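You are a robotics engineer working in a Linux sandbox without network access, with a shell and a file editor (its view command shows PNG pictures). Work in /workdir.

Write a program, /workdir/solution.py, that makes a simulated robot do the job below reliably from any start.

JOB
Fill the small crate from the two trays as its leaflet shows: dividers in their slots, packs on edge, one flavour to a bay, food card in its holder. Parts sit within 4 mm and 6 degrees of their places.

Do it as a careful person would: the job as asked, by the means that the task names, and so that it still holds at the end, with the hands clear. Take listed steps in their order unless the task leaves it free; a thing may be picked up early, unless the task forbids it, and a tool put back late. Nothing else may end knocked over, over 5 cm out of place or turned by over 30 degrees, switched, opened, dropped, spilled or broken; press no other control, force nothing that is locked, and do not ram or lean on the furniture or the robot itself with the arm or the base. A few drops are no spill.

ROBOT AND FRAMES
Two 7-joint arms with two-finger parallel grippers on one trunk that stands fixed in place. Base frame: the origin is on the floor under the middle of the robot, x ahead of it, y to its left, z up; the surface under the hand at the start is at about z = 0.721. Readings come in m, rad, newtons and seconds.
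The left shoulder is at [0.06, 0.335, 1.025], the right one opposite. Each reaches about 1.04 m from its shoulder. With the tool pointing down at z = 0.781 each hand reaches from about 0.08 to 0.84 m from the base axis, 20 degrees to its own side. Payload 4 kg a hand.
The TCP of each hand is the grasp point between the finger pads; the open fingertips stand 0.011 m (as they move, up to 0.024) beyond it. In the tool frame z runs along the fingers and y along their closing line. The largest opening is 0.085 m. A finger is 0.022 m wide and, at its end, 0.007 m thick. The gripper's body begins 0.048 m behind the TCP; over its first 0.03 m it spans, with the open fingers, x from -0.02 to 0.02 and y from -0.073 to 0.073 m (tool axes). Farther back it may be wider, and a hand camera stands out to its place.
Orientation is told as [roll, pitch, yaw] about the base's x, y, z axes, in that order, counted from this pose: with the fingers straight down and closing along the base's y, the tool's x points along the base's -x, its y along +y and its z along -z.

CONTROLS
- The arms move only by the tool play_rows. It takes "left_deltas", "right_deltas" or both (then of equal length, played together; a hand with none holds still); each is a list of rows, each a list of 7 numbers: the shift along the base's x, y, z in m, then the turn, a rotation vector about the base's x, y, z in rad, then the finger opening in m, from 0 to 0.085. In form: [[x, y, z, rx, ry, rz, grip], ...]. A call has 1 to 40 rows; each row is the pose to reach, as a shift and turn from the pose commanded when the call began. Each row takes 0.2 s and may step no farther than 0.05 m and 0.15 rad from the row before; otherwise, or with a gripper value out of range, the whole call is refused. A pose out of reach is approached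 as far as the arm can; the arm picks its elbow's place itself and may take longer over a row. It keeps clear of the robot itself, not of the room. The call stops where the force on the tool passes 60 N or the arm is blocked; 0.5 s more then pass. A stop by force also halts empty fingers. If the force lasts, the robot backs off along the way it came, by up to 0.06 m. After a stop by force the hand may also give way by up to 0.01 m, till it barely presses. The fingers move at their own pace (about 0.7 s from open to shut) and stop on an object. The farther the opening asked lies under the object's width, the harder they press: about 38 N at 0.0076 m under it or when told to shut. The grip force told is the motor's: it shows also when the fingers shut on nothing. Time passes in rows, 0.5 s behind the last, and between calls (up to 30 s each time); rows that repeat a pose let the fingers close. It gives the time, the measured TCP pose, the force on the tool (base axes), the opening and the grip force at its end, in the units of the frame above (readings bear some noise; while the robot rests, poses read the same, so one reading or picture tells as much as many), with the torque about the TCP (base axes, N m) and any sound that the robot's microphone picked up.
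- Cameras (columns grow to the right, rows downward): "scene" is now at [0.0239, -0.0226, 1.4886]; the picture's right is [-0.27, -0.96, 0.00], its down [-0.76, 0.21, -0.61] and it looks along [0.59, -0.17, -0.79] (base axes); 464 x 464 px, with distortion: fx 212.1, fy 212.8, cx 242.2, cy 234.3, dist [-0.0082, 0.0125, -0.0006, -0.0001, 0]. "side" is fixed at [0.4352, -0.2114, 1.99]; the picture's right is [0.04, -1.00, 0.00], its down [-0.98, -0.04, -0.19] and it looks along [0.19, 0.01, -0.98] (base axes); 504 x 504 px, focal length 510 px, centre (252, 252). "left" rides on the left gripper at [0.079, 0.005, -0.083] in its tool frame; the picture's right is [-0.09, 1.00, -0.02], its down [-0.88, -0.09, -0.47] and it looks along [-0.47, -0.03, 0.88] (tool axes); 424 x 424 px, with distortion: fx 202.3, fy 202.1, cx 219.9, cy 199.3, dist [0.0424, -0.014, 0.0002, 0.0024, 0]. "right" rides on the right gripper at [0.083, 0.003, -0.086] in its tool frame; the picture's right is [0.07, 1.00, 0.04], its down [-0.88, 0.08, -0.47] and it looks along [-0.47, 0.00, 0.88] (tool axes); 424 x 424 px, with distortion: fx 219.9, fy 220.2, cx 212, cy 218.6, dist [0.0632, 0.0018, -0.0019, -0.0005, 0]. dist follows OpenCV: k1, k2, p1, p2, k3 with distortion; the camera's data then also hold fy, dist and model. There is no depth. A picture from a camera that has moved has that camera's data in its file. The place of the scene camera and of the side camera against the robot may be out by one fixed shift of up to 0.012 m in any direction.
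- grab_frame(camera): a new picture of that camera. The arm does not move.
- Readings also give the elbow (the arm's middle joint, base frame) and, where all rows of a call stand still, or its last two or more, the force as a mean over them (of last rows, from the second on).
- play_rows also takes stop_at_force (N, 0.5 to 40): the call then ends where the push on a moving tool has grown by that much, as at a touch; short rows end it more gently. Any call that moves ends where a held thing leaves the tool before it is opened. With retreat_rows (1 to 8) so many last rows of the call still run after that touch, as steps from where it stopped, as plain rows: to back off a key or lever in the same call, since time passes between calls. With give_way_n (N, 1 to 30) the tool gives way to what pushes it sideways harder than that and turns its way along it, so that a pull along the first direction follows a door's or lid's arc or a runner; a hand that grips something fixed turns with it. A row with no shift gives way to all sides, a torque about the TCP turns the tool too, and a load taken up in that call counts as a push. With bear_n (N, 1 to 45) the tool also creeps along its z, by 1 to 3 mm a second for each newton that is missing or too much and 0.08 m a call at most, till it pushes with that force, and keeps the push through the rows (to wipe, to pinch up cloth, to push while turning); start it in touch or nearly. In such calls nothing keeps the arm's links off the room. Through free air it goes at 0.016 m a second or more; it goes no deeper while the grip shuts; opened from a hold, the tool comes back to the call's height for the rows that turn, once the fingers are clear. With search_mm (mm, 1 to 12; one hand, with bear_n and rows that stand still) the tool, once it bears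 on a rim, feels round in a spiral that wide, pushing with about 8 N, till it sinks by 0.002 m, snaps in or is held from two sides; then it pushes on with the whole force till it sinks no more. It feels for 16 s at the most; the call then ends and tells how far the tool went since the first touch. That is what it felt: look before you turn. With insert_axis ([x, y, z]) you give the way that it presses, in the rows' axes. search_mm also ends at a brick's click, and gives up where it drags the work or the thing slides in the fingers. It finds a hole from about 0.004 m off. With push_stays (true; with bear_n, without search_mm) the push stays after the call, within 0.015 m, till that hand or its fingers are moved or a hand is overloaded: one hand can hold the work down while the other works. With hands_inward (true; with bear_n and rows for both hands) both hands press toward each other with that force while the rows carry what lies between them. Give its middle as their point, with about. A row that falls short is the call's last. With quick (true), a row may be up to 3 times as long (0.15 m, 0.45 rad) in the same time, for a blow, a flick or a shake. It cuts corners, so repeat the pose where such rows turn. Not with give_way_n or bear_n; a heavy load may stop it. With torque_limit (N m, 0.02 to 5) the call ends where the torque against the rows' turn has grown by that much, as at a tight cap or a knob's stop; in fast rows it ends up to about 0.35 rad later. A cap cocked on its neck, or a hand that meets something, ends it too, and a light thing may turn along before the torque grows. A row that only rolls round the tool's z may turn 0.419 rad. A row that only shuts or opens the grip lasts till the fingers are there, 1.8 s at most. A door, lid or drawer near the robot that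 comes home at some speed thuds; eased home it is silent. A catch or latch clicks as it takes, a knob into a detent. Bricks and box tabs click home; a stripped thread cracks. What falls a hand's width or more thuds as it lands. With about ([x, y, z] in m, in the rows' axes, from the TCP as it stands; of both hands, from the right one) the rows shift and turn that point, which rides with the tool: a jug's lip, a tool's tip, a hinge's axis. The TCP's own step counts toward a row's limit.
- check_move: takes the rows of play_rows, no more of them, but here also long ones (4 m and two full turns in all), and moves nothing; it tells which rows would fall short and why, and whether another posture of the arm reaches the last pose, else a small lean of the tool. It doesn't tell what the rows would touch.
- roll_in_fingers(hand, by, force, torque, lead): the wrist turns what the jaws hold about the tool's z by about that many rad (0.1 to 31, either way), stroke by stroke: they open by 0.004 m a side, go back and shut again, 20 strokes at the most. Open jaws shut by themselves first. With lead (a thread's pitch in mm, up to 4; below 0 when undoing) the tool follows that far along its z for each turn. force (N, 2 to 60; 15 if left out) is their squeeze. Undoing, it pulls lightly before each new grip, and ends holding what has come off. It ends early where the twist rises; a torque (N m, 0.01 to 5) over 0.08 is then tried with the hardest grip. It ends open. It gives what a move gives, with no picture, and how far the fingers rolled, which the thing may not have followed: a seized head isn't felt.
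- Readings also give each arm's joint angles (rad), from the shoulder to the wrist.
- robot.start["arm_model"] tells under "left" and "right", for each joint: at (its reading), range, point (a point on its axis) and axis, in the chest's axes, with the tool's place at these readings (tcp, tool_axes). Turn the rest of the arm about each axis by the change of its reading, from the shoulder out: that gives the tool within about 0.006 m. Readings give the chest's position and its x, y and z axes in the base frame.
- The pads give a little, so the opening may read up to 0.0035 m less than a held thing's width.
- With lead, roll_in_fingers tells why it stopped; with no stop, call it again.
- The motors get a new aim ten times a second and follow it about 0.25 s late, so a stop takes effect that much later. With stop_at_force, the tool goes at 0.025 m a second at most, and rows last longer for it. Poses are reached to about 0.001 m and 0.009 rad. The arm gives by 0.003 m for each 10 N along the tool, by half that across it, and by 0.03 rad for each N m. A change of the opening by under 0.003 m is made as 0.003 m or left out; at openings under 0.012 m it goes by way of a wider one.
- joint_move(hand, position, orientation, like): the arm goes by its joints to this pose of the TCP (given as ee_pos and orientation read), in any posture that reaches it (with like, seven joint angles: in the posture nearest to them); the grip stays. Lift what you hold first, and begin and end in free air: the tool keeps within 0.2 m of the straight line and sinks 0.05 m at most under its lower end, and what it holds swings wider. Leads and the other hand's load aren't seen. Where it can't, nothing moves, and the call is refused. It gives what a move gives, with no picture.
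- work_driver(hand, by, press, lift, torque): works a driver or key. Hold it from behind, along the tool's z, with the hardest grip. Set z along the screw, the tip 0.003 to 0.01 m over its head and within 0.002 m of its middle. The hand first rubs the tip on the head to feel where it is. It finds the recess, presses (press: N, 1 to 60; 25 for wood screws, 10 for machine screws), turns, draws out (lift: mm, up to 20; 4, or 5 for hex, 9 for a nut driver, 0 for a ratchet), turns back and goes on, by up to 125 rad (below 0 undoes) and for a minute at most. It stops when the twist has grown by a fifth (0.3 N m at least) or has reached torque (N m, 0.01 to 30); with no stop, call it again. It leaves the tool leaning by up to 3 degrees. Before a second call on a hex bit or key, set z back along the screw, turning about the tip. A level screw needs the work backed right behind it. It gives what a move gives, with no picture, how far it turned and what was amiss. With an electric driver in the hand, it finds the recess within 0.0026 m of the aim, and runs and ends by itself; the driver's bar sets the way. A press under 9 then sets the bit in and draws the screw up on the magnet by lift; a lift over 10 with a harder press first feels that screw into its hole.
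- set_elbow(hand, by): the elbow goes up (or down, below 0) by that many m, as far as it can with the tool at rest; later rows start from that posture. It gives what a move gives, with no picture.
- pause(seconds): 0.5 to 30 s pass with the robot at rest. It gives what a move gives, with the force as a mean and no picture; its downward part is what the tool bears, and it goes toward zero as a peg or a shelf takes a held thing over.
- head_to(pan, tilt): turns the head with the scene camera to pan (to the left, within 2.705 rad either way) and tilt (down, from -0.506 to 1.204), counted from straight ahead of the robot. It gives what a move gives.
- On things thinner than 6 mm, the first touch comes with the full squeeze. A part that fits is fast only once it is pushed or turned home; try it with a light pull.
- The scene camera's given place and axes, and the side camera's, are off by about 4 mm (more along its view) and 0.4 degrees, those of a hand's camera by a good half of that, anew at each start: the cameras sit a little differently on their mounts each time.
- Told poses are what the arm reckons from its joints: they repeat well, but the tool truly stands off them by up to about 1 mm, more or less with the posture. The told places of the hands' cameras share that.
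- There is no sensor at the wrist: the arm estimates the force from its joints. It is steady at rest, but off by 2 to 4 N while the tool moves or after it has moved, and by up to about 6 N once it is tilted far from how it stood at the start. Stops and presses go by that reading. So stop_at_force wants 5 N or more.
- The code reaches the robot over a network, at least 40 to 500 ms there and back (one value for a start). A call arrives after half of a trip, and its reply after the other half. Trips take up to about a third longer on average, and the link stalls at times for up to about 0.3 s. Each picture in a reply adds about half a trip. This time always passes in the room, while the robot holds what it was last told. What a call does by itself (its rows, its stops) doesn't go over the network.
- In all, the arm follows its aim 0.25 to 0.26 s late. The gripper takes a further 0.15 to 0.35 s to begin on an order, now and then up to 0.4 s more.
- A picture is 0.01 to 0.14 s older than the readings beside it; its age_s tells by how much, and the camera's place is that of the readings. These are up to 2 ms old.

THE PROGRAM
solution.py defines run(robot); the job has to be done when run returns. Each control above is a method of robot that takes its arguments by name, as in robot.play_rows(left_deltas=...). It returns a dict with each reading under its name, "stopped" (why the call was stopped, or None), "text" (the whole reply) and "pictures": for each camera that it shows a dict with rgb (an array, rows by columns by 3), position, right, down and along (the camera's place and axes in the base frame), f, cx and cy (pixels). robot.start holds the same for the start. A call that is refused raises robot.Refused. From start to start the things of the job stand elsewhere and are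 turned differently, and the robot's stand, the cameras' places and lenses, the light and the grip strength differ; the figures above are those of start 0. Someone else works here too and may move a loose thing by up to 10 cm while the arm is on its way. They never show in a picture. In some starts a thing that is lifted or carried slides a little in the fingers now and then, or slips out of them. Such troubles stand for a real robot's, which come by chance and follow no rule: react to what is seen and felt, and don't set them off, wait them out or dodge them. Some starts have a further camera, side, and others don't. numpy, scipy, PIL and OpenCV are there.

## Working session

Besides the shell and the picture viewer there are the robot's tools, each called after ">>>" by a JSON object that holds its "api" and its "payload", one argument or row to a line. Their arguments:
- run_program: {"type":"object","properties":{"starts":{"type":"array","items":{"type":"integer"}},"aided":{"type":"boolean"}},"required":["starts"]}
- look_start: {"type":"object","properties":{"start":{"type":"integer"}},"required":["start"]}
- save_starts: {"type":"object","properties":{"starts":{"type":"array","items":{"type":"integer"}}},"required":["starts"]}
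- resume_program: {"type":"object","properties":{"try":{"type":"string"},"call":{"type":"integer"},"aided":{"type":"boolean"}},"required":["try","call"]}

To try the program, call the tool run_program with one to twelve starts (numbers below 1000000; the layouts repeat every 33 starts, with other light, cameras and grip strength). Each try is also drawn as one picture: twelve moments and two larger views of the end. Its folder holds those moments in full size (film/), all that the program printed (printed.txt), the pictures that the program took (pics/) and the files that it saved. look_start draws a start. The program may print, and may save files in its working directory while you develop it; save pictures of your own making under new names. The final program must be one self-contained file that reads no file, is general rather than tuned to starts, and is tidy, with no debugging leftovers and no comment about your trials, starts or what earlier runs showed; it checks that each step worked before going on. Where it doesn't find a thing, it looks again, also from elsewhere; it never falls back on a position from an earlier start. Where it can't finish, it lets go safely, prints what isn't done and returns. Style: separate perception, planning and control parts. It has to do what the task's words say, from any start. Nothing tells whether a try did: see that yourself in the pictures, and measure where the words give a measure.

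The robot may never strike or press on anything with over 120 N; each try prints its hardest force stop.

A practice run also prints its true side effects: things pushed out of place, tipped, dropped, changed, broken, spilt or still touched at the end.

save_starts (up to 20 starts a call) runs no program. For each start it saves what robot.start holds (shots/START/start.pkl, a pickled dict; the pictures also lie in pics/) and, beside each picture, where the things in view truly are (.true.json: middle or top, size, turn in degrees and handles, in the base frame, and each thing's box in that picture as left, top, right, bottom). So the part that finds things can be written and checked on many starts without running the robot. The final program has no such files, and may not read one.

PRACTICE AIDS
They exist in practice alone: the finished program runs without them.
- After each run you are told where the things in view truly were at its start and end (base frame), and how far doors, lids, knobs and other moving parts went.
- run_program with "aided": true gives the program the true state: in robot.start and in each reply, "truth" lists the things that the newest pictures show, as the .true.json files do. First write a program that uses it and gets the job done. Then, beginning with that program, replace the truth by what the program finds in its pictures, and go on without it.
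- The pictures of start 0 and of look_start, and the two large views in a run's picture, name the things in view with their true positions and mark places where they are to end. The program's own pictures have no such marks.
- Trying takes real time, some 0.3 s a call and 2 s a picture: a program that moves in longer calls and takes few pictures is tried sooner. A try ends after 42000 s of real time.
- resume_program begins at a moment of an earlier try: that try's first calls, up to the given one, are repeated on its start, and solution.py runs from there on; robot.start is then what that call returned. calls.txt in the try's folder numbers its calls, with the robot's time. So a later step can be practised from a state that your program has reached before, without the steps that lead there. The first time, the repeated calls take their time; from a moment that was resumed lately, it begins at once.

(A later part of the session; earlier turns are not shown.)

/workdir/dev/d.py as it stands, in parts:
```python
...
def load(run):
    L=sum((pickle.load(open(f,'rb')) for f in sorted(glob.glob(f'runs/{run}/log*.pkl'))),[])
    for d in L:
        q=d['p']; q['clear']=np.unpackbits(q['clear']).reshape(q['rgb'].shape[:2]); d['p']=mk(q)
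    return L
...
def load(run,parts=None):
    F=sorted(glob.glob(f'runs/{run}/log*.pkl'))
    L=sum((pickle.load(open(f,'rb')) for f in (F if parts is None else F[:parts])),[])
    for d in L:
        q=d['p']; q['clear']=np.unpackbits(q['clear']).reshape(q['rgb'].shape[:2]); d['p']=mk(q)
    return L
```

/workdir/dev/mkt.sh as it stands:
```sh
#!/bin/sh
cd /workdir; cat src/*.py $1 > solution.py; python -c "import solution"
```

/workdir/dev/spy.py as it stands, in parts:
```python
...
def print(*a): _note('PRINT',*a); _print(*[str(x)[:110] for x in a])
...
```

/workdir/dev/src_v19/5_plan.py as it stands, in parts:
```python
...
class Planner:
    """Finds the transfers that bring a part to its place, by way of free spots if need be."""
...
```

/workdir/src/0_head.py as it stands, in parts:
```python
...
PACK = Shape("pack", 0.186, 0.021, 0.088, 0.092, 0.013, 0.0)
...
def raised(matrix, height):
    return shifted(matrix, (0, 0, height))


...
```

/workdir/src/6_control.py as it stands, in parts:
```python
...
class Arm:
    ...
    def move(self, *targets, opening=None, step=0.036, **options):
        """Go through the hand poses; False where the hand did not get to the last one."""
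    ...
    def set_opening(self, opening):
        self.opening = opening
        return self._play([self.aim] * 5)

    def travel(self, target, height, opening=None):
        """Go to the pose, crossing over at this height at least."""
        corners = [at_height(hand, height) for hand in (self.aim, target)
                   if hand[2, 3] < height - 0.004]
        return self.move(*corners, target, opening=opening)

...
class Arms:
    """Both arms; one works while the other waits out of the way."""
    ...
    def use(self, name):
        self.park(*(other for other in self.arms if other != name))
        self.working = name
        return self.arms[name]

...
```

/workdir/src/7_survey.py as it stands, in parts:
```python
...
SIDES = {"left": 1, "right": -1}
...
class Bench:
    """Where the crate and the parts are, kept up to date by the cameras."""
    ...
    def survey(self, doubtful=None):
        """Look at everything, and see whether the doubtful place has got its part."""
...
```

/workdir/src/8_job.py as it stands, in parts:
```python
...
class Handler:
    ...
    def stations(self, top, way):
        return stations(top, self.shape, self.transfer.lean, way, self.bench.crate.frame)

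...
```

```bash
cd /workdir && cat src/5_plan.py src/4_reach.py src/7_survey.py
```

```text
# ======================================================================================
# Planning: grasps and routes
# ======================================================================================

@dataclass(eq=False)
class Carrier:
    """The crate, a tray, or the footing of a single divider or card."""
    frame: np.ndarray
    is_tray: bool = False
    spots: list = field(default_factory=list)

    def add(self, local, shape, **contents):
        self.spots.append(Spot(self, local, shape, **contents))
        return self.spots[-1]


@dataclass(eq=False)
class Spot:
    """Somewhere for a part to stand, with the kind of part that it holds and that it wants."""
    carrier: Carrier
    local: np.ndarray
    shape: Shape
    holds: str = None
    wants: str = None
    name: str = None
    nearer: "Spot" = None

    @property
    def top(self):
        return self.carrier.frame @ self.local


# For a pack that stands far off, the hand comes in tipped by `side`, tips the pack over its near
# foot by `tilt` and grips it with `twist` left between the two. `flip` turns the hand round.
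Way = namedtuple("Way", "flip side tilt twist")
Stations = namedtuple("Stations", "above astride gripping drawn lifted")
Transfer = namedtuple("Transfer", "source target arm lean pick place cost")

CLEARANCE = 0.015
HOVER = 0.04
DRAW = TRAY_RIB + 0.009


def in_hand(shape, lean):
    """The pose of a gripped part in the hand's frame."""
    return np.linalg.inv(pose((0, 0, -shape.grip_depth), lean=lean))


def stations(top, shape, lean, way, crate):
    """The hand poses for taking the part up from this pose, or for setting it down there."""
    top = top @ pose(heading=way.flip)
    half = (0, 0, -shape.grip_depth / 2)
    foot = np.array([0, -np.sign(way.side) * shape.thickness / 2, -shape.height])
    tipped = top @ pose(foot, side=way.tilt) @ pose(-foot)
    astride = top @ pose(half, side=way.side) @ pose(half, lean=lean)
    gripping = tipped @ pose(half, side=way.twist) @ pose(half, lean=lean)
    above = shifted(astride, (top @ pose(side=way.side))[:3, 2] * (HOVER + shape.grip_depth))
    drawn = shifted(gripping, tipped[:3, 2] * DRAW)
    rise = crate[2, 3] + RIM_HEIGHT + CLEARANCE + shape.height - top[2, 3] - DRAW
    along = (top @ pose(side=way.tilt + way.twist))[:3, 2]
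    return Stations(above, astride, gripping, drawn, shifted(drawn, along * rise / along[2]))


class Planner:
    """Finds the transfers that bring a part to its place, by way of free spots if need be."""

    LEANS = np.arange(0, 46, 5) * DEG

    # The most side, tilt and twist, in degrees, for setting down and for taking up.
    UPRIGHT, INTO_TRAY = (0, 0, 0), (4, 4, 0)
    HEMMED_IN, FREE_TO_TIP, STANDING_FREE = (8, 4, 2), (28, 11, 12), (22, 0, 16)

    def __init__(self, crate):
        self.crate = crate
        self.way = cache(self._way)
        self.transfer = cache(self._transfer)

    def _way(self, spot, arm, lean, limits):
        """The cost and the least tipped way to reach the spot."""
        most_side, most_tilt, most_twist = limits
        options = []
        for flip in (0, np.pi):
            across = (spot.top @ pose(heading=flip))[:3, 1]
            unit = np.sign(across @ (spot.top[:3, 3] - SHOULDERS[arm])) * DEG

            def reaches(which, *degrees):
                way = Way(flip, *(unit * np.array(degrees)))
                return all(reachable(arm, hand, self.crate) for hand in
                           stations(spot.top, spot.shape, lean, way, self.crate)[which])

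            grips = [(min(tip, most_tilt), max(tip - most_tilt, 0))
                     for tip in range(most_tilt + most_twist + 1)]
            grip = next((g for g in grips if reaches(slice(2, 5), sum(g), *g)), None)
            side = grip and next((side for side in range(sum(grip), most_side + 1)
                                  if reaches(slice(2), side, *grip)), None)
            if side is not None:
                options.append((0.1 * (side + grip[0]) + 0.6 * grip[1],
                                Way(flip, *(unit * np.array([side, *grip])))))
        return min(options, default=None)

    def _transfer(self, source, target, free_to_tip):
        if source.carrier.is_tray:
            limits = self.FREE_TO_TIP if free_to_tip else self.HEMMED_IN
        else:
            limits = self.STANDING_FREE if source.shape is PACK else self.UPRIGHT
        options = []
        for arm, lean in product(SHOULDERS, self.LEANS[self.LEANS >= source.shape.least_lean]):
            place = self.way(target, arm, lean,
                             self.INTO_TRAY if target.carrier.is_tray else self.UPRIGHT)
            pick = place and self.way(source, arm, lean, limits)
            if pick:
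                stretch = sum(np.linalg.norm(spot.top[:3, 3] - SHOULDERS[arm])
                              for spot in (source, target))
                cost = 3 + pick[0] + 2 * place[0] + 2.5 * lean ** 2 + stretch
                options.append(Transfer(source, target, arm, lean, pick[1], place[1], cost))
        return min(options, key=lambda option: option.cost, default=None)

    def route(self, target, stock, stands, most=5):
        """The cheapest transfers that fill the target from the stock; None if there are none.

        Free spots of the stock may be refilled; on the stands only the wanted part may rest.
        """
        spots = stock + stands
        queue, known, order = [(0, 0, tuple(spot.holds for spot in spots), [])], set(), 0
        while queue:
            cost, _, state, route = heappop(queue)
            if route and route[-1].target is target:
                return route
            if state in known or len(route) == most:
                continue
            known.add(state)
            holds = dict(zip(spots, state))
            for source, goal in self._moves(holds, target):
                step = self.transfer(source, goal, holds.get(source.nearer) is None)
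                if step:
                    after, order = {**holds, source: None, goal: holds[source]}, order + 1
                    heappush(queue, (cost + step.cost, order,
                                     tuple(after[spot] for spot in spots), route + [step]))
        return None

    @staticmethod
    def _moves(holds, target):
        """The wanted parts may go anywhere; those in their way go to free slots of a tray."""
        free = [spot for spot, kind in holds.items() if kind is None and spot.shape is PACK]
        for source in [spot for spot, kind in holds.items() if kind == target.wants]:
            yield from ((source, goal) for goal in [target] + free * (source.shape is PACK))
            while holds.get(source.nearer) is not None:
                source = source.nearer
                yield from ((source, goal) for goal in free if goal.carrier.is_tray)


def lay_out(crate):
    """The parts' places in the leaflet's order, and the middles of the bays as stands."""
    divider_top, pack_top = CRATE_FLOOR + DIVIDER.height, CRATE_FLOOR + PACK.height
    places = [crate.add(pose((0, y, divider_top)), DIVIDER, wants=DIVIDER.name,
                        name=f"divider {number}") for number, y in enumerate(SLOTS_Y, 1)]
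    places += [crate.add(pose((0, y + (2 - number) * BAY_PITCH, pack_top)), PACK, wants=flavour,
                         name=f"{flavour} pack {number}")
               for flavour, y in zip(FLAVOURS, BAYS_Y) for number in (1, 2, 3)]
    places.append(crate.add(pose((HOLDER_X, 0, HOLDER_TOP), np.pi / 2), CARD, wants=CARD.name,
                            name=CARD.name))
    return places, [crate.add(pose((0, y, pack_top)), PACK) for y in BAYS_Y]


# ======================================================================================
# Planning: reach and views
# ======================================================================================

def wrist_of(hand):
    return hand[:3, 3] + hand[:3, 2] * HAND_LENGTH


def reachable(arm, hand, crate=None, margin=0.006):
    """Whether the arm, elbow up, holds this hand pose within its joints' ranges."""
    wrist = wrist_of(hand)
    line = wrist - SHOULDERS[arm]
    length = np.linalg.norm(line)
    if not 0.30 < length < UPPER_ARM + FOREARM - margin:
        return False
    if crate is not None and not inside_workspace(apply(np.linalg.inv(crate), wrist)):
        return False
    line = line / length
    up = np.array([0, 0, 1.0]) - line * line[2]
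    along = (UPPER_ARM ** 2 - FOREARM ** 2 + length ** 2) / (2 * length)
    rise = np.sqrt(max(UPPER_ARM ** 2 - along ** 2, 0))
    forearm = (line * (length - along) - up / np.linalg.norm(up) * rise) / FOREARM
    x, y, z = forearm @ hand[:3, :3]
    bend, roll = np.arccos(np.clip(-z, -1, 1)), np.arctan2(y, x)
    return 20 * DEG < bend < 110 * DEG and abs(roll) < 140 * DEG


def inside_workspace(point):
    """The room over the rack, the trays and the crate, for a wrist (crate's frame)."""
    return point[0] < 0.14 and -0.50 < point[1] < 0.62


def view_pose(arm, target, heading, standoff, lean, crate):
    """A hand pose whose camera sees the target, tipped no more than the arm's reach asks."""
    away = (target - SHOULDERS[arm]) * (1, 1, 0)
    axis = np.cross(away / np.linalg.norm(away), (0, 0, 1))
    for tip in np.arange(0, 56, 2) * DEG:
        hand = pose(target, heading, lean=lean)
        hand[:3, :3] = Rotation.from_rotvec(axis * tip).as_matrix() @ hand[:3, :3]
        hand = hand @ pose((-0.04, 0, standoff))
        hand[2, 3] = max(hand[2, 3], target[2] + 0.06)
        if reachable(arm, hand, crate, margin=0.015):
            return hand
    return None


def sighting_poses(arm, hover, picture, crate):
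    """Hand poses level with the hovering one that show a long and a short side of the rim.

    The picture tells what the gripper and its load hide. The nearest poses come first.
    """
    points = apply(crate, grid(np.linspace(-0.12, 0, 7), span(0.2, 0.02))).reshape(-1, 3)
    for shift in sorted((points - hover[:3, 3]) * (1, 1, 0), key=np.linalg.norm):
        hand = shifted(hover, shift)
        if (reachable(arm, hand, margin=0.002)
                and RIM.in_view(picture, picture.hand @ relative(hand, crate)).min() >= 52):
            yield hand


def parking_pose(arm):
    """Out of the other arm's way, with the upper arm well off the upright, where it may flip."""
    return pose((0.35, SHOULDERS[arm][1] * 1.5, 1.0), lean=-15 * DEG)


# ======================================================================================
# Keeping track of the work
# ======================================================================================

# Views for the left arm, mirrored for the right: the x and y aimed at in the crate's frame, the
# heading, the height of the fingertips over the rim and the lean, with angles in degrees.
CRATE_VIEWS = ((0, 0.03, 0, 0.16, 0), (0, 0.10, 0, 0.10, 25), (0, 0.10, 55, 0.08, 0),
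               (0, 0.10, -45, 0.09, 0), (0, 0.08, -90, 0.14, 20), (0, 0.12, -90, 0.10, -10))
RACK_VIEWS = ((-0.125, 0.04, -90, 0.09, 0), (-0.255, 0.04, -90, 0.09, 0), (-0.19, 0.06, 0, 0.11, 0))
TRAY_VIEWS = ((-0.10, 0.36, -90, 0.17, 0), (0.02, 0.37, -90, 0.15, 0))
SIDES = {"left": 1, "right": -1}

# Each further look for a thing is taken from other places and searches farther round.
Look = namedtuple("Look", "shift reach turn levels")
LOOKS = (Look((0, 0, 0), 0.0, 0.0, (0, TRAY_RIB)),
         Look((0.04, 0.06, 0.02), 0.10, 16 * DEG, (0, TRAY_RIB)),
         Look((-0.05, -0.06, 0.02), 0.10, 16 * DEG, (0, TRAY_RIB, 0.008, -0.008)))


def restock(known, packs):
    """A tray with these packs, which keeps the free slots of the known one."""
    slots = [pack.top for pack in packs]
    if known and packs:
        def misfit(motion):
            agreed = sum(spot.holds == pack.flavour and distance(motion @ spot.top, pack.top) < 0.012
                         for spot, pack in product(known.spots, packs))
            return distance(motion @ known.frame, known.frame) - agreed

        motion = min((rigid_fit([spot.top], slots[:1]) for spot in known.spots), key=misfit)
        slots += [motion @ spot.top for spot in known.spots
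                  if all(distance(motion @ spot.top, pack.top) > 0.025 for pack in packs)]
    elif known:
        slots = [spot.top for spot in known.spots]
    order = sorted(range(len(slots)), key=lambda index: slots[index][0, 3])
    tray = Carrier(slots[order[len(order) // 2]], is_tray=True)
    for index in order:
        tray.add(relative(tray.frame, slots[index]), PACK,
                 holds=packs[index].flavour if index < len(packs) else None,
                 nearer=tray.spots[-1] if tray.spots else None)
    return tray


def alone(top, shape, kind):
    """The spot of a part that stands by itself."""
    return Carrier(top).add(np.eye(4), shape, holds=kind)


def misplacement(top, place):
    """How far a part stands off its place, as a share of what the job allows."""
    turn = np.linalg.norm(turn_between(facing(top, place.top), place.top))
    return max(distance(top, place.top) / ALLOWED_SHIFT, turn / ALLOWED_TURN)


class Bench:
    """Where the crate and the parts are, kept up to date by the cameras."""

    def __init__(self, robot, arms):
        self.robot, self.arms = robot, arms
        self.crate = Carrier(pose((WORK_AHEAD, 0, TABLE_GUESS)))
        self.places, self.stands = lay_out(self.crate)
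        self.trays, self.racked, self.strays = {}, [], []
        self.layout = None

    @property
    def stock(self):
        """The trays' slots, full or free, and the parts that stand by themselves."""
        return ([spot for tray in self.trays.values() for spot in tray.spots]
                + [spot for spot in self.racked + self.strays if spot.holds])

    def knows_every_part(self):
        spots = self.places + self.stands + self.stock
        return sum(spot.holds is not None for spot in spots) == len(self.places)

    def wanted(self, shape):
        """The kinds of the parts of this shape that the crate's places still want."""
        return [place.wants for place in self.places if place.shape is shape and not place.holds]

    def views(self, name, table, frame):
        """Pictures by one hand from those views of the table that it reaches."""
        side, pictures = SIDES[name], []
        for x, y, heading, standoff, lean in table:
            hand = view_pose(name, apply(frame, (x, y * side, RIM_HEIGHT)),
                             heading_of(frame) + heading * side * DEG, standoff, lean * DEG, frame)
            if hand is not None:
                arm = self.arms.use(name)
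                arm.travel(hand, self.arms.height, WIDE_OPEN)
                pictures.append(arm.look())
        return pictures

    def survey(self, doubtful=None):
        """Look at everything, and see whether the doubtful place has got its part."""
        pictures = self.find_crate()
        if doubtful:
            doubtful.holds = doubtful.wants if self.inspect(doubtful, pictures[-1:]) else None
        self.strays = [alone(top, DIVIDER, DIVIDER.name) for top in self.stray_dividers(pictures)]
        count = len(self.wanted(DIVIDER) + self.wanted(CARD)) - len(self.strays)
        self.racked = self.seek(RACK_VIEWS, self.racked_parts, count)
        packs = self.stray_packs(pictures)
        count = len(self.wanted(PACK)) - len(packs)
        self.take_in_packs(packs + self.seek(TRAY_VIEWS, self.tray_packs, count))

    def spot_crate(self):
        """The crate's rough pose from the head, which turns if it does not see it."""
        guess = pose((WORK_AHEAD, 0, self.crate.frame[2, 3]))
        for head in (None, (0.0, 0.9), (0.5, 0.9), (-0.5, 0.9)):
            if head:
                self.robot.head_to(pan=head[0], tilt=head[1])
            scene = [Picture(self.robot.grab_frame(camera="scene")["pictures"]["scene"])]
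            crate, _ = search_crate(scene, guess, (0.25, 0.42), 40 * DEG, 0.016)
            crate, score = search_crate(scene, crate, (0.03, 0.03), 6 * DEG, 0.004)
            if score > 0.45:
                return crate
        raise Trouble("the small crate is not to be seen")

    def find_crate(self):
        """Fit the crate and calibrate the hands' cameras on its rim; gives the pictures."""
        for look, enough in zip(LOOKS, (0.75, 0.65, 0.5)):
            self.arms.park()
            crate = self.spot_crate()
            groups = [self.views(name, CRATE_VIEWS, shifted(crate, look.shift)) for name in SIDES]
            pictures = sum(groups, [])
            if not all(groups):
                continue
            crate, _ = search_crate(pictures, crate, (0.04, 0.032), 4 * DEG, 0.004,
                                    span(0.02, 0.004))
            crate, mounts, share = RIM.calibrate(groups, crate)
            if share > enough:
                break
        else:
            raise Trouble("the hands' cameras do not show the crate's rim")
        self.crate.frame = crate
        self.layout = crate if self.layout is None else at_height(self.layout, crate[2, 3])
        self.arms.height = crate[2, 3] + RIM_HEIGHT + 0.04
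        for arm, mount, group in zip(self.arms.arms.values(), mounts, groups):
            arm.mount, arm.white = mount, white_of(group)
            for picture in group:
                picture.white = arm.white
        return pictures

    def seek(self, table, find, count):
        """What a finder sees from the table's views, looking again while it is short of count."""
        found = []
        for look in LOOKS:
            if len(found) < count:
                pictures = {name: self.views(name, table, shifted(self.layout, look.shift))
                            for name in self.arms.working_first()}
                found = max(found, find(pictures, look), key=len)
        return found

    def over_crate(self, top):
        return not apart(top, self.crate.frame, RIM_OUTER)

    def is_placed(self, top, shape):
        return any(distance(top, place.top) < 0.012 for place in self.places
                   if place.holds and place.shape is shape)

    def stray_dividers(self, pictures):
        """Poses of the dividers that two pictures show in the crate but not in their slots."""
        if not self.wanted(DIVIDER):
            return []
        level = raised(self.crate.frame, CRATE_FLOOR + DIVIDER.height)
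        found = [pair for picture in pictures
                 if abs(heading_of(relative(level, picture.hand))) < 20 * DEG
                 for pair in find_dividers_across(picture, level)]
        return [top for _, top in keep_best(found, DIVIDER_GAPS) if not self.is_placed(top, DIVIDER)
                and sum(distance(top, other) < 0.005 for _, other in found) > 1]

    def stray_packs(self, pictures):
        """The packs that stand in the crate but not in their places, each paired with no tray."""
        level = raised(self.crate.frame, CRATE_FLOOR + PACK.height)
        return [(fit_pack(pictures, top, flavour, ON_THE_LEVEL), None) for _, top, flavour
                in find_packs(pictures, level, (0.03, RIM_INNER[1] - 0.008), 10 * DEG)
                if not self.is_placed(top, PACK)]

    def racked_parts(self, pictures, look):
        """The spots of the card and the dividers that wait in front of the crate."""
        spots = []
        for shape in filter(self.wanted, (CARD, DIVIDER)):
            level = self.layout @ pose((-0.195, 0, shape.rest_top), np.pi / 2)
            found = find_thin_parts(sum(pictures.values(), []), level,
                                    np.add((0.16, 0.07), look.reach), 9 * DEG + look.turn, shape)
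            least = 0.38 if shape is CARD else 0.27
            tops = [top for score, top in found if score > least and not self.over_crate(top)
                    and all(apart(top, spot.top, (0.1, 0.006)) for spot in spots)]
            spots += [alone(top, shape, shape.name) for top in tops[:len(self.wanted(shape))]]
        return spots

    def tray_packs(self, pictures, look):
        """The packs beside the crate, each with its tray; one too high or too low is in none."""
        packs = []
        for name, side in SIDES.items():
            level = self.layout @ pose((-0.06, 0.36 * side, PACK.rest_top), np.pi / 2)
            found = [pack for height in look.levels for pack in find_packs(
                pictures[name], raised(level, height), np.add((0.11, 0.22), look.reach),
                16 * DEG + look.turn) if not self.over_crate(pack.top)]
            for _, top, flavour in keep_best(found, PACK_GAPS):
                if abs((top - level)[2, 3]) > 0.001:
                    top = fit_pack(pictures[name], top, flavour, AT_ANY_HEIGHT).top
                tray = name if abs((top - level)[2, 3]) < 0.005 else None
                if tray:
                    top = at_height(top, level[2, 3])
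                packs.append((fit_pack(pictures[name], top, flavour, ON_THE_LEVEL), tray))
        return packs

    def take_in_packs(self, packs):
        """Note the (pack, tray) pairs; of more than the crate wants, the most plainly seen."""
        wanted, kept = self.wanted(PACK), {tray: [] for tray in (None, *SIDES)}
        for pack, tray in sorted(packs, key=lambda pair: -pair[0].score):
            if pack.flavour in wanted:
                wanted.remove(pack.flavour)
                kept[tray].append(pack)
        self.strays += [alone(pack.top, PACK, pack.flavour) for pack in kept[None]]
        self.trays = {name: restock(self.trays.get(name), kept[name])
                      for name in SIDES if kept[name] or name in self.trays}

    def follow_crate(self, picture, guess=None):
        """Refit the crate to a hand's picture; False unless it shows a long and a short side."""
        guess = self.crate.frame if guess is None else guess
        for windows in ((2, 2), (6, 3, 2)):
            crate = RIM.fit(picture, guess, windows)
            if (RIM.support(picture, crate) >= (30, 22)).all():
                self.crate.frame = crate
                return True
        return False

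    def regain_crate(self, picture):
        """Find the crate in a hand's picture after it has been moved."""
        crate, _ = search_crate([picture], self.crate.frame, (0.12, 0.12), 24 * DEG, 0.008)
        crate, _ = search_crate([picture], crate, (0.012, 0.012), 3 * DEG, 0.003)
        return self.follow_crate(picture, crate)

    @staticmethod
    def follow_tray(picture, tray):
        """Refit a tray to the packs in a hand's picture, and give those packs' own poses."""
        seen = {}
        for _, top, flavour in find_packs([picture], tray.frame, (0.025, 0.19), 4 * DEG):
            for spot in tray.spots:
                if spot.holds == flavour and abs(relative(spot.top, top)[1, 3]) < 0.016:
                    top = fit_pack([picture], top, flavour, ON_THE_LEVEL).top
                    seen[spot] = facing(top, spot.top)
        if seen:
            tray.frame = rigid_fit([spot.top for spot in seen], seen.values()) @ tray.frame
        return seen

    def locate(self, picture, spot):
        """The pose of the part at this spot, or None where the picture does not show it."""
        if spot.carrier.is_tray:
            return self.follow_tray(picture, spot.carrier).get(spot)
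        if spot.shape is not PACK:
            found = find_strips([picture], spot.top, (0, 0.007), 2.4 * DEG, spot.shape,
                                0.4 if spot.wants else 0.25)
            return found[0][1] if found else None
        for _, top, flavour in find_packs([picture], spot.top, (0.012, 0.011), 4 * DEG):
            if flavour == (spot.holds or spot.wants):
                return fit_pack([picture], top, flavour, ON_THE_LEVEL).top
        return None

    def sightings(self, place, pictures):
        """The last of the pictures, then new ones of a place in the crate, which join them."""
        yield from pictures[-1:]
        x, y = place.local[:2, 3]
        along = -np.degrees(heading_of(place.local))
        for name in sorted(SIDES, key=lambda name: -SIDES[name] * place.top[1, 3]):
            for aside, lean in ((0.0, 0), (-0.02, 20)):
                view = (x, y * SIDES[name] + aside, along, 0.07, lean)
                for picture in self.views(name, [view], self.crate.frame):
                    pictures.append(picture)
                    yield picture

    def inspect(self, place, pictures):
        """Whether the right part sits in this place; in doubt it is seen from several sides."""
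        shares = []
        for picture in self.sightings(place, pictures):
            self.follow_crate(picture)
            top = self.locate(picture, place)
            if top is not None:
                shares.append(misplacement(top, place))
                if np.median(shares) < 0.75:
                    break
        return bool(shares) and np.median(shares) < 1
```

```bash
cd /workdir && ls runs | tail -30; for d in runs/033*; do echo $d; head -8 $d/x.txt; done; cat dev/spy.py; cat dev/g.py
```

```text
021_start131
022_start120
023_start120
024_start120
025_start120
026_start120
027_start118
027_start119
028_start118
028_start119
028_start131
029_start118
029_start120
030_start118
030_start120
031_start118
031_start120
032_start100
032_start118
032_start119
032_start120
032_start131
032_start134
032_start137
032_start141
032_start149
032_start154
033_start118
033_start131
033_start134
runs/033_start118
va l |20.8: 21.2/2.0 21.2/0.9 21.2/0.8 |20.4: 20.8/2.2 21.2/1.1 20.8/2.7 |20.0: 20.8/3.6 20.4/3.6 20.0/0.1! |19.6: 20.0/0.0 20.0/0.0 20.0/0.0 |19.2: 18.9/0.0 18.9/0.0 18.9/0.0 |18.8: 18.9/0.0 18.9/0.0 18.9/0.1 |18.4: 18.9/0.1 18.9/0.1 18.9/0.0
st l |20.8: 21.2/1.5 21.2/0.6 21.2/0.2 |20.4: 20.8/2.0 21.2/0.6 20.8/2.4 |20.0: 20.8/3.3 20.4/3.9 19.6/0.0! |19.6: 19.6/0.0 19.6/0.0 19.6/0.1 |19.2: 19.6/0.1 19.6/0.1 19.6/0.0 |18.8: 18.5/0.1 18.5/0.1 18.5/0.1 |18.4: 18.5/0.0 18.5/0.1 18.5/0.1
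pa l |20.8: 21.2/2.1 21.2/0.9 21.2/0.2 |20.4: 20.8/2.2 21.2/1.0 20.8/2.8 |20.0: 20.8/3.8 20.8/3.9 20.4/4.1 |19.6: 20.8/4.1 20.8/3.9 20.8/4.6 |19.2: 18.9/0.0! |18.8: 18.9/0.2 18.9/0.1 18.9/0.1 |18.4: 17.9/0.0 17.9/0.2 17.9/0.1
ch r |20.8: 21.6/2.6 |20.4: 21.6/40.4 |20.0: 21.6/20.6
va r |20.8: 21.2/1.3 21.2/0.3 21.6/0.3 |20.4: 20.8/2.2 21.2/0.8 20.8/2.4 |20.0: 20.8/3.9 20.4/3.7 20.0/0.0! |19.6: 20.0/0.1 20.0/0.1 20.0/0.0 |19.2: 19.2/0.1 19.2/0.1 19.2/0.1 |18.8: 19.2/0.1 18.9/0.1 18.9/0.1 |18.4: 17.9/0.1 17.9/0.0 17.9/0.0
ch r |20.8: 21.2/1.5 |20.4: 21.2/4.1 |20.0: 21.2/20.1
or r |20.8: 21.2/0.4 21.2/0.5 21.2/0.8 |20.4: 20.8/1.7 21.2/1.6 20.8/3.0 |20.0: 20.8/2.9 20.0/0.0! |19.6: 20.0/0.0 20.0/0.0 20.0/0.1 |19.2: 18.9/0.1 18.9/0.1 18.9/0.0 |18.8: 18.9/0.1 18.9/0.0 18.9/0.0 |18.4: 18.9/0.0 18.5/0.0 18.5/0.0
st r |20.8: 21.2/2.3 21.2/0.2 21.2/0.9 |20.4: 20.8/2.2 21.2/0.9 20.8/2.5 |20.0: 20.8/3.2 20.4/3.9 19.6/0.1! |19.6: 19.6/0.0 19.6/0.1 19.6/0.0 |19.2: 19.6/0.1 19.6/0.1 19.6/0.0 |18.8: 18.5/0.0 18.5/0.0 18.5/0.0 |18.4: 18.5/0.1 18.5/0.0 18.5/0.1
runs/033_start131
va l |20.8: 21.1/0.8 21.1/0.8 21.1/0.5 |20.4: 21.1/1.7 20.7/2.2 21.1/0.9 |20.0: 20.7/1.9 20.7/2.5 20.7/2.5 |19.6: 20.7/2.3 20.7/2.1 20.7/2.5 |19.2: 20.7/3.8 20.7/3.3 20.7/2.9 |18.8: 20.7/3.8 20.4/5.0 20.4/4.9 |18.4: 20.4/5.0 20.4/4.6 20.4/4.9
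st l |20.8: 21.5/0.2 21.1/1.6 21.1/0.7 |20.4: 20.7/2.1 21.1/0.6 20.7/1.4 |20.0: 20.7/2.1 20.7/2.2 20.7/2.7 |19.6: 20.7/3.0 20.7/2.8 20.7/2.8 |19.2: 20.7/2.1 20.7/2.3 20.7/3.0 |18.8: 20.7/5.1 20.4/5.0 20.4/5.1 |18.4: 20.4/5.2 20.4/5.1 20.4/4.6
pa l |20.8: 21.1/0.2 21.1/0.3 21.1/0.0 |20.4: 21.1/1.4 21.1/0.5 20.7/1.8 |20.0: 20.7/2.6 20.7/2.9 20.7/2.3 |19.6: 20.7/2.9 20.7/2.2 20.7/2.6 |19.2: 20.7/2.8 20.7/2.4 20.7/2.2 |18.8: 20.7/4.0 20.4/4.3 20.4/5.7 |18.4: 20.4/4.8 20.4/5.8 20.4/5.5
ch l |20.8: 21.1/0.2 |20.4: 21.1/2.3 |20.0: 21.1/19.1
st l |20.8: 21.1/1.2 21.1/0.1 21.1/0.2 |20.4: 21.1/1.7 21.1/1.0 20.7/1.7 |20.0: 20.7/3.3 20.7/2.4 20.7/2.8 |19.6: 20.7/2.8 20.7/2.8 20.7/2.6 |19.2: 20.7/2.1 20.7/3.2 20.7/2.5 |18.8: 20.7/3.6 20.4/5.2 20.4/4.7 |18.4: 20.4/5.0 20.4/5.7 20.4/4.8
or l |20.8: 21.5/0.5 21.5/0.1 21.5/0.1 |20.4: 21.1/1.6 21.1/0.5 20.7/2.4 |20.0: 20.7/2.3 20.7/2.2 20.7/2.9 |19.6: 20.7/2.9 20.7/3.1 20.7/2.4 |19.2: 20.7/2.8 20.7/2.4 20.7/2.4 |18.8: 20.7/4.1 20.4/4.8 20.4/4.7 |18.4: 20.4/5.3 20.4/5.2 20.4/5.1
va l |20.8: 21.5/0.3 21.1/0.9 21.1/0.3 |20.4: 20.7/2.4 21.1/0.7 20.7/2.0 |20.0: 20.7/2.1 20.7/2.4 20.7/2.4 |19.6: 20.7/2.1 20.7/2.3 20.7/2.5 |19.2: 20.7/2.6 20.7/2.4 20.7/2.6 |18.8: 20.7/4.6 20.4/4.9 20.4/4.9 |18.4: 20.4/5.6 20.4/5.0 20.4/4.7
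or r |20.8: 21.1/0.9 21.1/0.4 21.1/0.2 |20.4: 21.1/1.8 20.7/2.7 21.1/0.5 |20.0: 21.1/2.6 20.7/2.5 20.7/2.2 |19.6: 20.7/2.6 20.7/2.5 20.7/2.4 |19.2: 20.7/4.3 20.7/3.1 20.7/2.9 |18.8: 20.7/4.0 20.4/5.0 20.4/4.7 |18.4: 20.4/4.5 20.4/5.3 20.4/5.1
runs/033_start134
va l |20.8: 21.2/0.9 21.2/0.6 21.2/0.8 |20.4: 20.8/2.3 21.2/1.0 20.8/2.4 |20.0: 20.8/3.8 20.8/4.2 20.4/0.1! |19.6: 19.2/0.1 19.2/0.1 19.2/0.1 |19.2: 19.2/0.0 19.2/0.0 19.2/0.0 |18.8: 19.2/0.0 19.2/0.1 18.8/0.0 |18.4: 18.0/0.1 18.0/0.1 18.0/0.0
st l |20.8: 21.2/1.1 21.2/0.5 21.2/0.5 |20.4: 20.8/2.1 21.2/1.3 20.8/2.8 |20.0: 20.8/3.1 20.8/3.9 20.4/0.1! |19.6: 19.2/0.1 19.2/0.1 19.2/0.0 |19.2: 19.2/0.1 19.2/0.1 19.2/0.2 |18.8: 19.2/0.0 19.2/0.1 19.2/0.1 |18.4: 18.0/0.1 18.0/0.0 18.0/0.1
pa l |20.8: 21.2/1.3 21.2/0.3 21.2/0.7 |20.4: 20.8/2.1 21.2/1.1 20.8/3.2 |20.0: 20.8/3.9 20.8/3.7 21.6/0.1! |19.6: 19.6/0.1 19.2/0.0 19.2/0.0 |19.2: 19.2/0.0 19.2/0.1 19.2/0.1 |18.8: 19.2/0.1 19.2/0.1 19.2/0.1 |18.4: 18.0/0.1 18.0/0.1 18.0/0.0
ch l |20.8: 21.2/1.0 |20.4: 21.2/3.4 |20.0: 21.2/19.3
st l |20.8: 21.2/0.7 21.2/0.3 21.2/0.8 |20.4: 20.8/2.4 21.2/0.8 20.8/2.4 |20.0: 20.8/3.6 20.8/4.2 21.6/0.1! |19.6: 19.6/0.0 19.2/0.0 19.2/0.1 |19.2: 19.2/0.0 19.2/0.0 19.2/0.0 |18.8: 19.2/0.0 18.8/0.0 18.8/0.1 |18.4: 18.0/0.1 18.8/0.1 18.8/0.1
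or l |20.8: 21.2/0.7 21.2/0.7 21.2/0.5 |20.4: 20.8/2.6 21.2/0.7 20.8/2.1 |20.0: 20.8/3.5 20.8/4.3 20.4/0.1! |19.6: 19.6/0.2 19.6/0.1 19.2/0.0 |19.2: 19.2/0.0 19.2/0.1 19.2/0.0 |18.8: 19.2/0.0 19.2/0.1 19.2/0.0 |18.4: 18.0/0.0 18.0/0.1 18.0/0.0
va l |20.8: 21.2/0.5 21.2/0.3 21.6/0.6 |20.4: 20.8/2.1 21.2/0.9 20.8/2.4 |20.0: 20.8/3.6 20.8/3.7 20.4/0.1! |19.6: 19.2/0.0 19.2/0.0 19.2/0.1 |19.2: 19.2/0.0 19.2/0.0 19.2/0.1 |18.8: 19.2/0.0 19.2/0.1 19.2/0.0 |18.4: 18.0/0.1 18.0/0.0 18.0/0.1
pa l |20.8: 21.2/1.0 21.2/0.6 21.6/0.0 |20.4: 20.8/1.6 21.2/0.3 20.8/2.2 |20.0: 20.8/3.7 20.8/3.6 20.8/3.9 |19.6: 20.8/3.3 20.8/3.4 20.8/4.0 |19.2: 19.6/0.1! |18.8: 18.4/0.1 18.4/0.0 18.4/0.1 |18.4: 18.4/0.1 18.4/0.0 18.4/0.0


# ---- development logging ----
import pickle as _pk, traceback as _tb, time as _time
_LOG=[]; _STATE={}
def _un(p):
    d={k:v for k,v in p.__dict__.items() if k!='grey'}; d['rgb']=d['rgb'].astype(np.uint8); d['clear']=np.packbits(d['clear']>.5); return d
def _v(m): return '%.1f %.1f %.1f|%.1f %.1f %.1f'%(*(m[:3,3]*1e3),*(angles_of(m)/DEG))
def _note(*a): _STATE['f'].write(' '.join(str(x) for x in a)+'\n'); _STATE['f'].flush()
def _ttop(t):
    h={'card divider':.031,'food card':.035}.get(t['name'],.044)
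    return pose(np.array(t['centre'])+[0,0,h],t['yaw']*DEG)
def _true(top):
    T=[t for t in _STATE.get('truth') or [] if 'crate' not in t['name']]
    if not T: return ''
    t=min(T,key=lambda t:distance(_ttop(t),top))
    if distance(_ttop(t),top)>.02: return ''
    return ' TRUE %s %s t%s'%(t['name'][:4],_v(relative(top,facing(_ttop(t),top))),t.get('tilt'))
class _Spy:
    def __init__(s,r): s._r=r; s.start=r.start; s.Refused=r.Refused; s.n=0
    def __getattr__(s,k):
        f=getattr(s._r,k)
        def g(**kw):
            r=f(**kw); s.n+=1; _STATE['call']=s.n
            if 'time' in r: _STATE['time']=r['time']
            if r.get('truth'): _STATE['truth']=r['truth']
            if k=='joint_move': _note('  JOINT_MOVE',s.n,kw['hand'],r['stopped'],r[kw['hand']+'_joint angles'])
            if k=='play_rows':
                _STATE.setdefault('J',[]).append(r['left_joint angles']+r['right_joint angles'])
                h='left' if 'left_deltas' in kw else 'right'
                odd=[l for l in r['text'].split('\n') if any(w in l for w in('reach','sound','thud','left the','slid'))]
                if r['stopped'] or odd: _note('  !',s.n,h,'t',r['time'],(r['stopped'] or '')[:75],[o[:90] for o in odd if o!=r['stopped']],r[h+'_contact_force'],'tip',(apply(np.linalg.inv(_STATE['bench'].crate.frame),r[h+'_ee_pos'])*1e3).round())
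            return r
        return g
def _wrap(cls,name,after):
    f=getattr(cls,name)
    def g(self,*a,**k):
        r=f(self,*a,**k); after(self,r,*a,**k); return r
    setattr(cls,name,g)
def _look(self,p):
    b=_STATE.get('bench'); p.index=len(_LOG)
    _LOG.append(dict(p=_un(p),arm=self.name,time=_STATE.get('time'),call=_STATE['call'],truth=_STATE.get('truth'),crate=b.crate.frame.copy(),width=self.width,squeeze=self.squeeze,tag=_STATE.get('tag')))
_wrap(Arm,'look',_look)
def _bench(s,r,*a):
    _STATE.update(bench=s)
    for p in s.places[:_DONE]: p.holds=p.wants
_wrap(Bench,'__init__',_bench)
_wrap(Rim,'calibrate',lambda s,r,*a:_note('calib share %.2f'%r[2]))
def _survey(s,r,*a,**k):
    _note('survey t',_STATE['time'],'crate',_v(s.crate.frame),*[np.r_[a.mount[:3]*1e3,a.mount[3:]/DEG].round(1) for a in s.arms.arms.values()])
    for sp in s.stock: _note('   ',sp.holds,_v(relative(s.crate.frame,sp.top)),_true(sp.top))
_wrap(Bench,'survey',_survey)
def _handler(s,r,b,t):
    _STATE['tag']=(t.source.holds,t.lean,t.source.top.copy(),t.target.top.copy())
    _note('T call',_STATE['call'],'t',_STATE['time'],t.source.holds,t.arm,'lean',round(t.lean/DEG),np.round(np.array(t.pick)/DEG),np.round(np.array(t.place)/DEG),(relative(b.crate.frame,t.source.top)[:2,3]*1e3).round(),'>',(relative(b.crate.frame,t.target.top)[:2,3]*1e3).round())
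_wrap(Handler,'__init__',_handler)
def _flav(p,r,sp):
    k=sp.holds or sp.wants
    return ' s%.2f'%fit_pack([p],r,k,ON_THE_LEVEL).score if k in FLAVOURS else ''
def _locate(s,r,p,sp):
    _LOG[p.index].setdefault('spots',[]).append((sp.holds or sp.wants,sp.top.copy()))
    _note('  locate #%d'%p.index,sp.name or '','NONE' if r is None else _v(relative(sp.top,facing(r,sp.top)))+_flav(p,r,sp)+_true(r))
_wrap(Bench,'locate',_locate)
_mh=Handler.measure_held
def _measure(s,p):
    x=''
    if s.shape is PACK:
        sc,t,_=fit_pack([p],p.hand@s.held,s.kind,IN_THE_FINGERS); x=_v(relative(p.hand@s.grasp,t))+' sc %.2f'%sc
    try: _mh(s,p)
    finally: _note('  held #%d'%p.index,x or _v(relative(s.grasp,s.held)),'w %.1f f %.0f'%(s.arm.width*1e3,s.arm.squeeze)+_true(s.arm.hand@s.grasp))
Handler.measure_held=_measure
_fc=Bench.follow_crate
def _follow(s,p,*a):
    c=s.crate.frame; r=_fc(s,p,*a); _note('  crate #%d'%p.index,r,_v(relative(c,s.crate.frame)),*RIM.support(p,s.crate.frame)); return r
Bench.follow_crate=_follow
def _moved(s,r,*t,**k):
    if r: _STATE.setdefault('err',[]).append((distance(s.hand,t[-1])*1e3,np.linalg.norm(turn_between(s.hand,t[-1]))/DEG,k.get('step',.036)))
_wrap(Arm,'move',_moved)
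_print=print
def print(*a): _note('PRINT',*a); _print(*[str(x)[:110] for x in a])
_run=run
def run(robot):
    _STATE['f']=open('notes.txt','w'); _STATE['call']=0
    try: _run(_Spy(robot))
    except Exception: _note(_tb.format_exc()); _print(_tb.format_exc()[-200:])
    e=np.array(_STATE['err']); J=np.array(_STATE['J']).reshape(-1,7); _note('joints',J.min(0).round(1),J.max(0).round(1))
    _note('end t',_STATE.get('time'),'cpu',_time.process_time(),'err',[(k,np.percentile(e[e[:,2]==k,:2],[50,100],axis=0).round(2).ravel().tolist()) for k in (.005,.036) if (e[:,2]==k).any()])
    for i in range(0,len(_LOG),50): _pk.dump(_LOG[i:i+50],open('log%02d.pkl'%(i//50),'wb'))
import re,sys,glob,numpy as np
for f in sorted(glob.glob(f'runs/{sys.argv[1]}*/notes.txt')):
    out={}; arm=None
    for l in open(f):
        if l.startswith('T call'): w=l.split(); kind,arm=w[5],('left' if ' left ' in l else 'right'); first=True
        m=re.search(r'sc ([\d.]+) w ([\d.]+) f (\d+)',l)
        if m and first: out.setdefault(arm,[]).append('%s/%s'%(m[2],m[3])); first=False
    print(f[5:-10]); [print('   ',k,*v[:14]) for k,v in sorted(out.items())]
```

```bash
cd /workdir && python - <<'E'
import json,glob
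f=sorted(glob.glob('shots/0/pics/*true.json'))[0]
d=json.load(open(f)); 
d=d if isinstance(d,list) else d.get('things',d)
print(sorted({t['name'] for t in d}))
E
cat > dev/x7.py <<'E'

def rows(a,gs,**k):
    a.reply=a.robot.play_rows(**{a.name+'_deltas':[[0,0,0,0,0,0,g/1e3] for g in gs]},**k); a.stopped=a.reply['stopped'] or ''; a.opening=gs[-1]/1e3
def run(robot):
    arms=Arms(robot); b=Bench(robot,arms)
    b.survey(); P=Planner(b.crate.frame); F=open('x.txt','w'); n=0
    for sp in b.stock:
        if sp.shape is not PACK or sp.holds is None: continue
        o=[(lean,arm,P.way(sp,arm,lean,P.UPRIGHT)) for lean in P.LEANS for arm in SIDES]; o=[x for x in o if x[2]]
        if not o: continue
        lean,arm,(_,way)=o[0]; a=arms.use(arm); at=stations(sp.top,PACK,lean,way,b.crate.frame)
        a.travel(at.above,arms.height,.034); a.move(at.above,at.astride,step=.005,stop_at_force=10)
        c=(20.3,20.0,19.7)[n%3]; n+=sp.holds!='chocolate'; out=['c%.1f'%c]
        def rd(): out.append('%.1f/%.1f%s'%(a.width*1e3,a.squeeze,'!' if a.stopped else ''))
        for k in range(3):
            out.append('|')
            rows(a,[34]*2); rows(a,[c]*5); rd()
            if a.stopped: break
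            a.move(raised(at.astride,.012),step=.012); rd()
            if a.stopped: break
            a.reply=robot.pause(seconds=6); rd()
            a.move(at.astride,step=.005,stop_at_force=8); rd()
            if a.stopped: break
        print(sp.holds[:2],arm[0],*out,file=F,flush=True)
        a.set_opening(.034); a.move(at.above,step=.005)
E
dev/mkt.sh dev/x7.py
```

```text
['card divider', 'chocolate tray pack', 'food card', 'orange tray pack', 'pandan tray pack', 'small blue crate', 'strawberry tray pack', 'vanilla tray pack']
```

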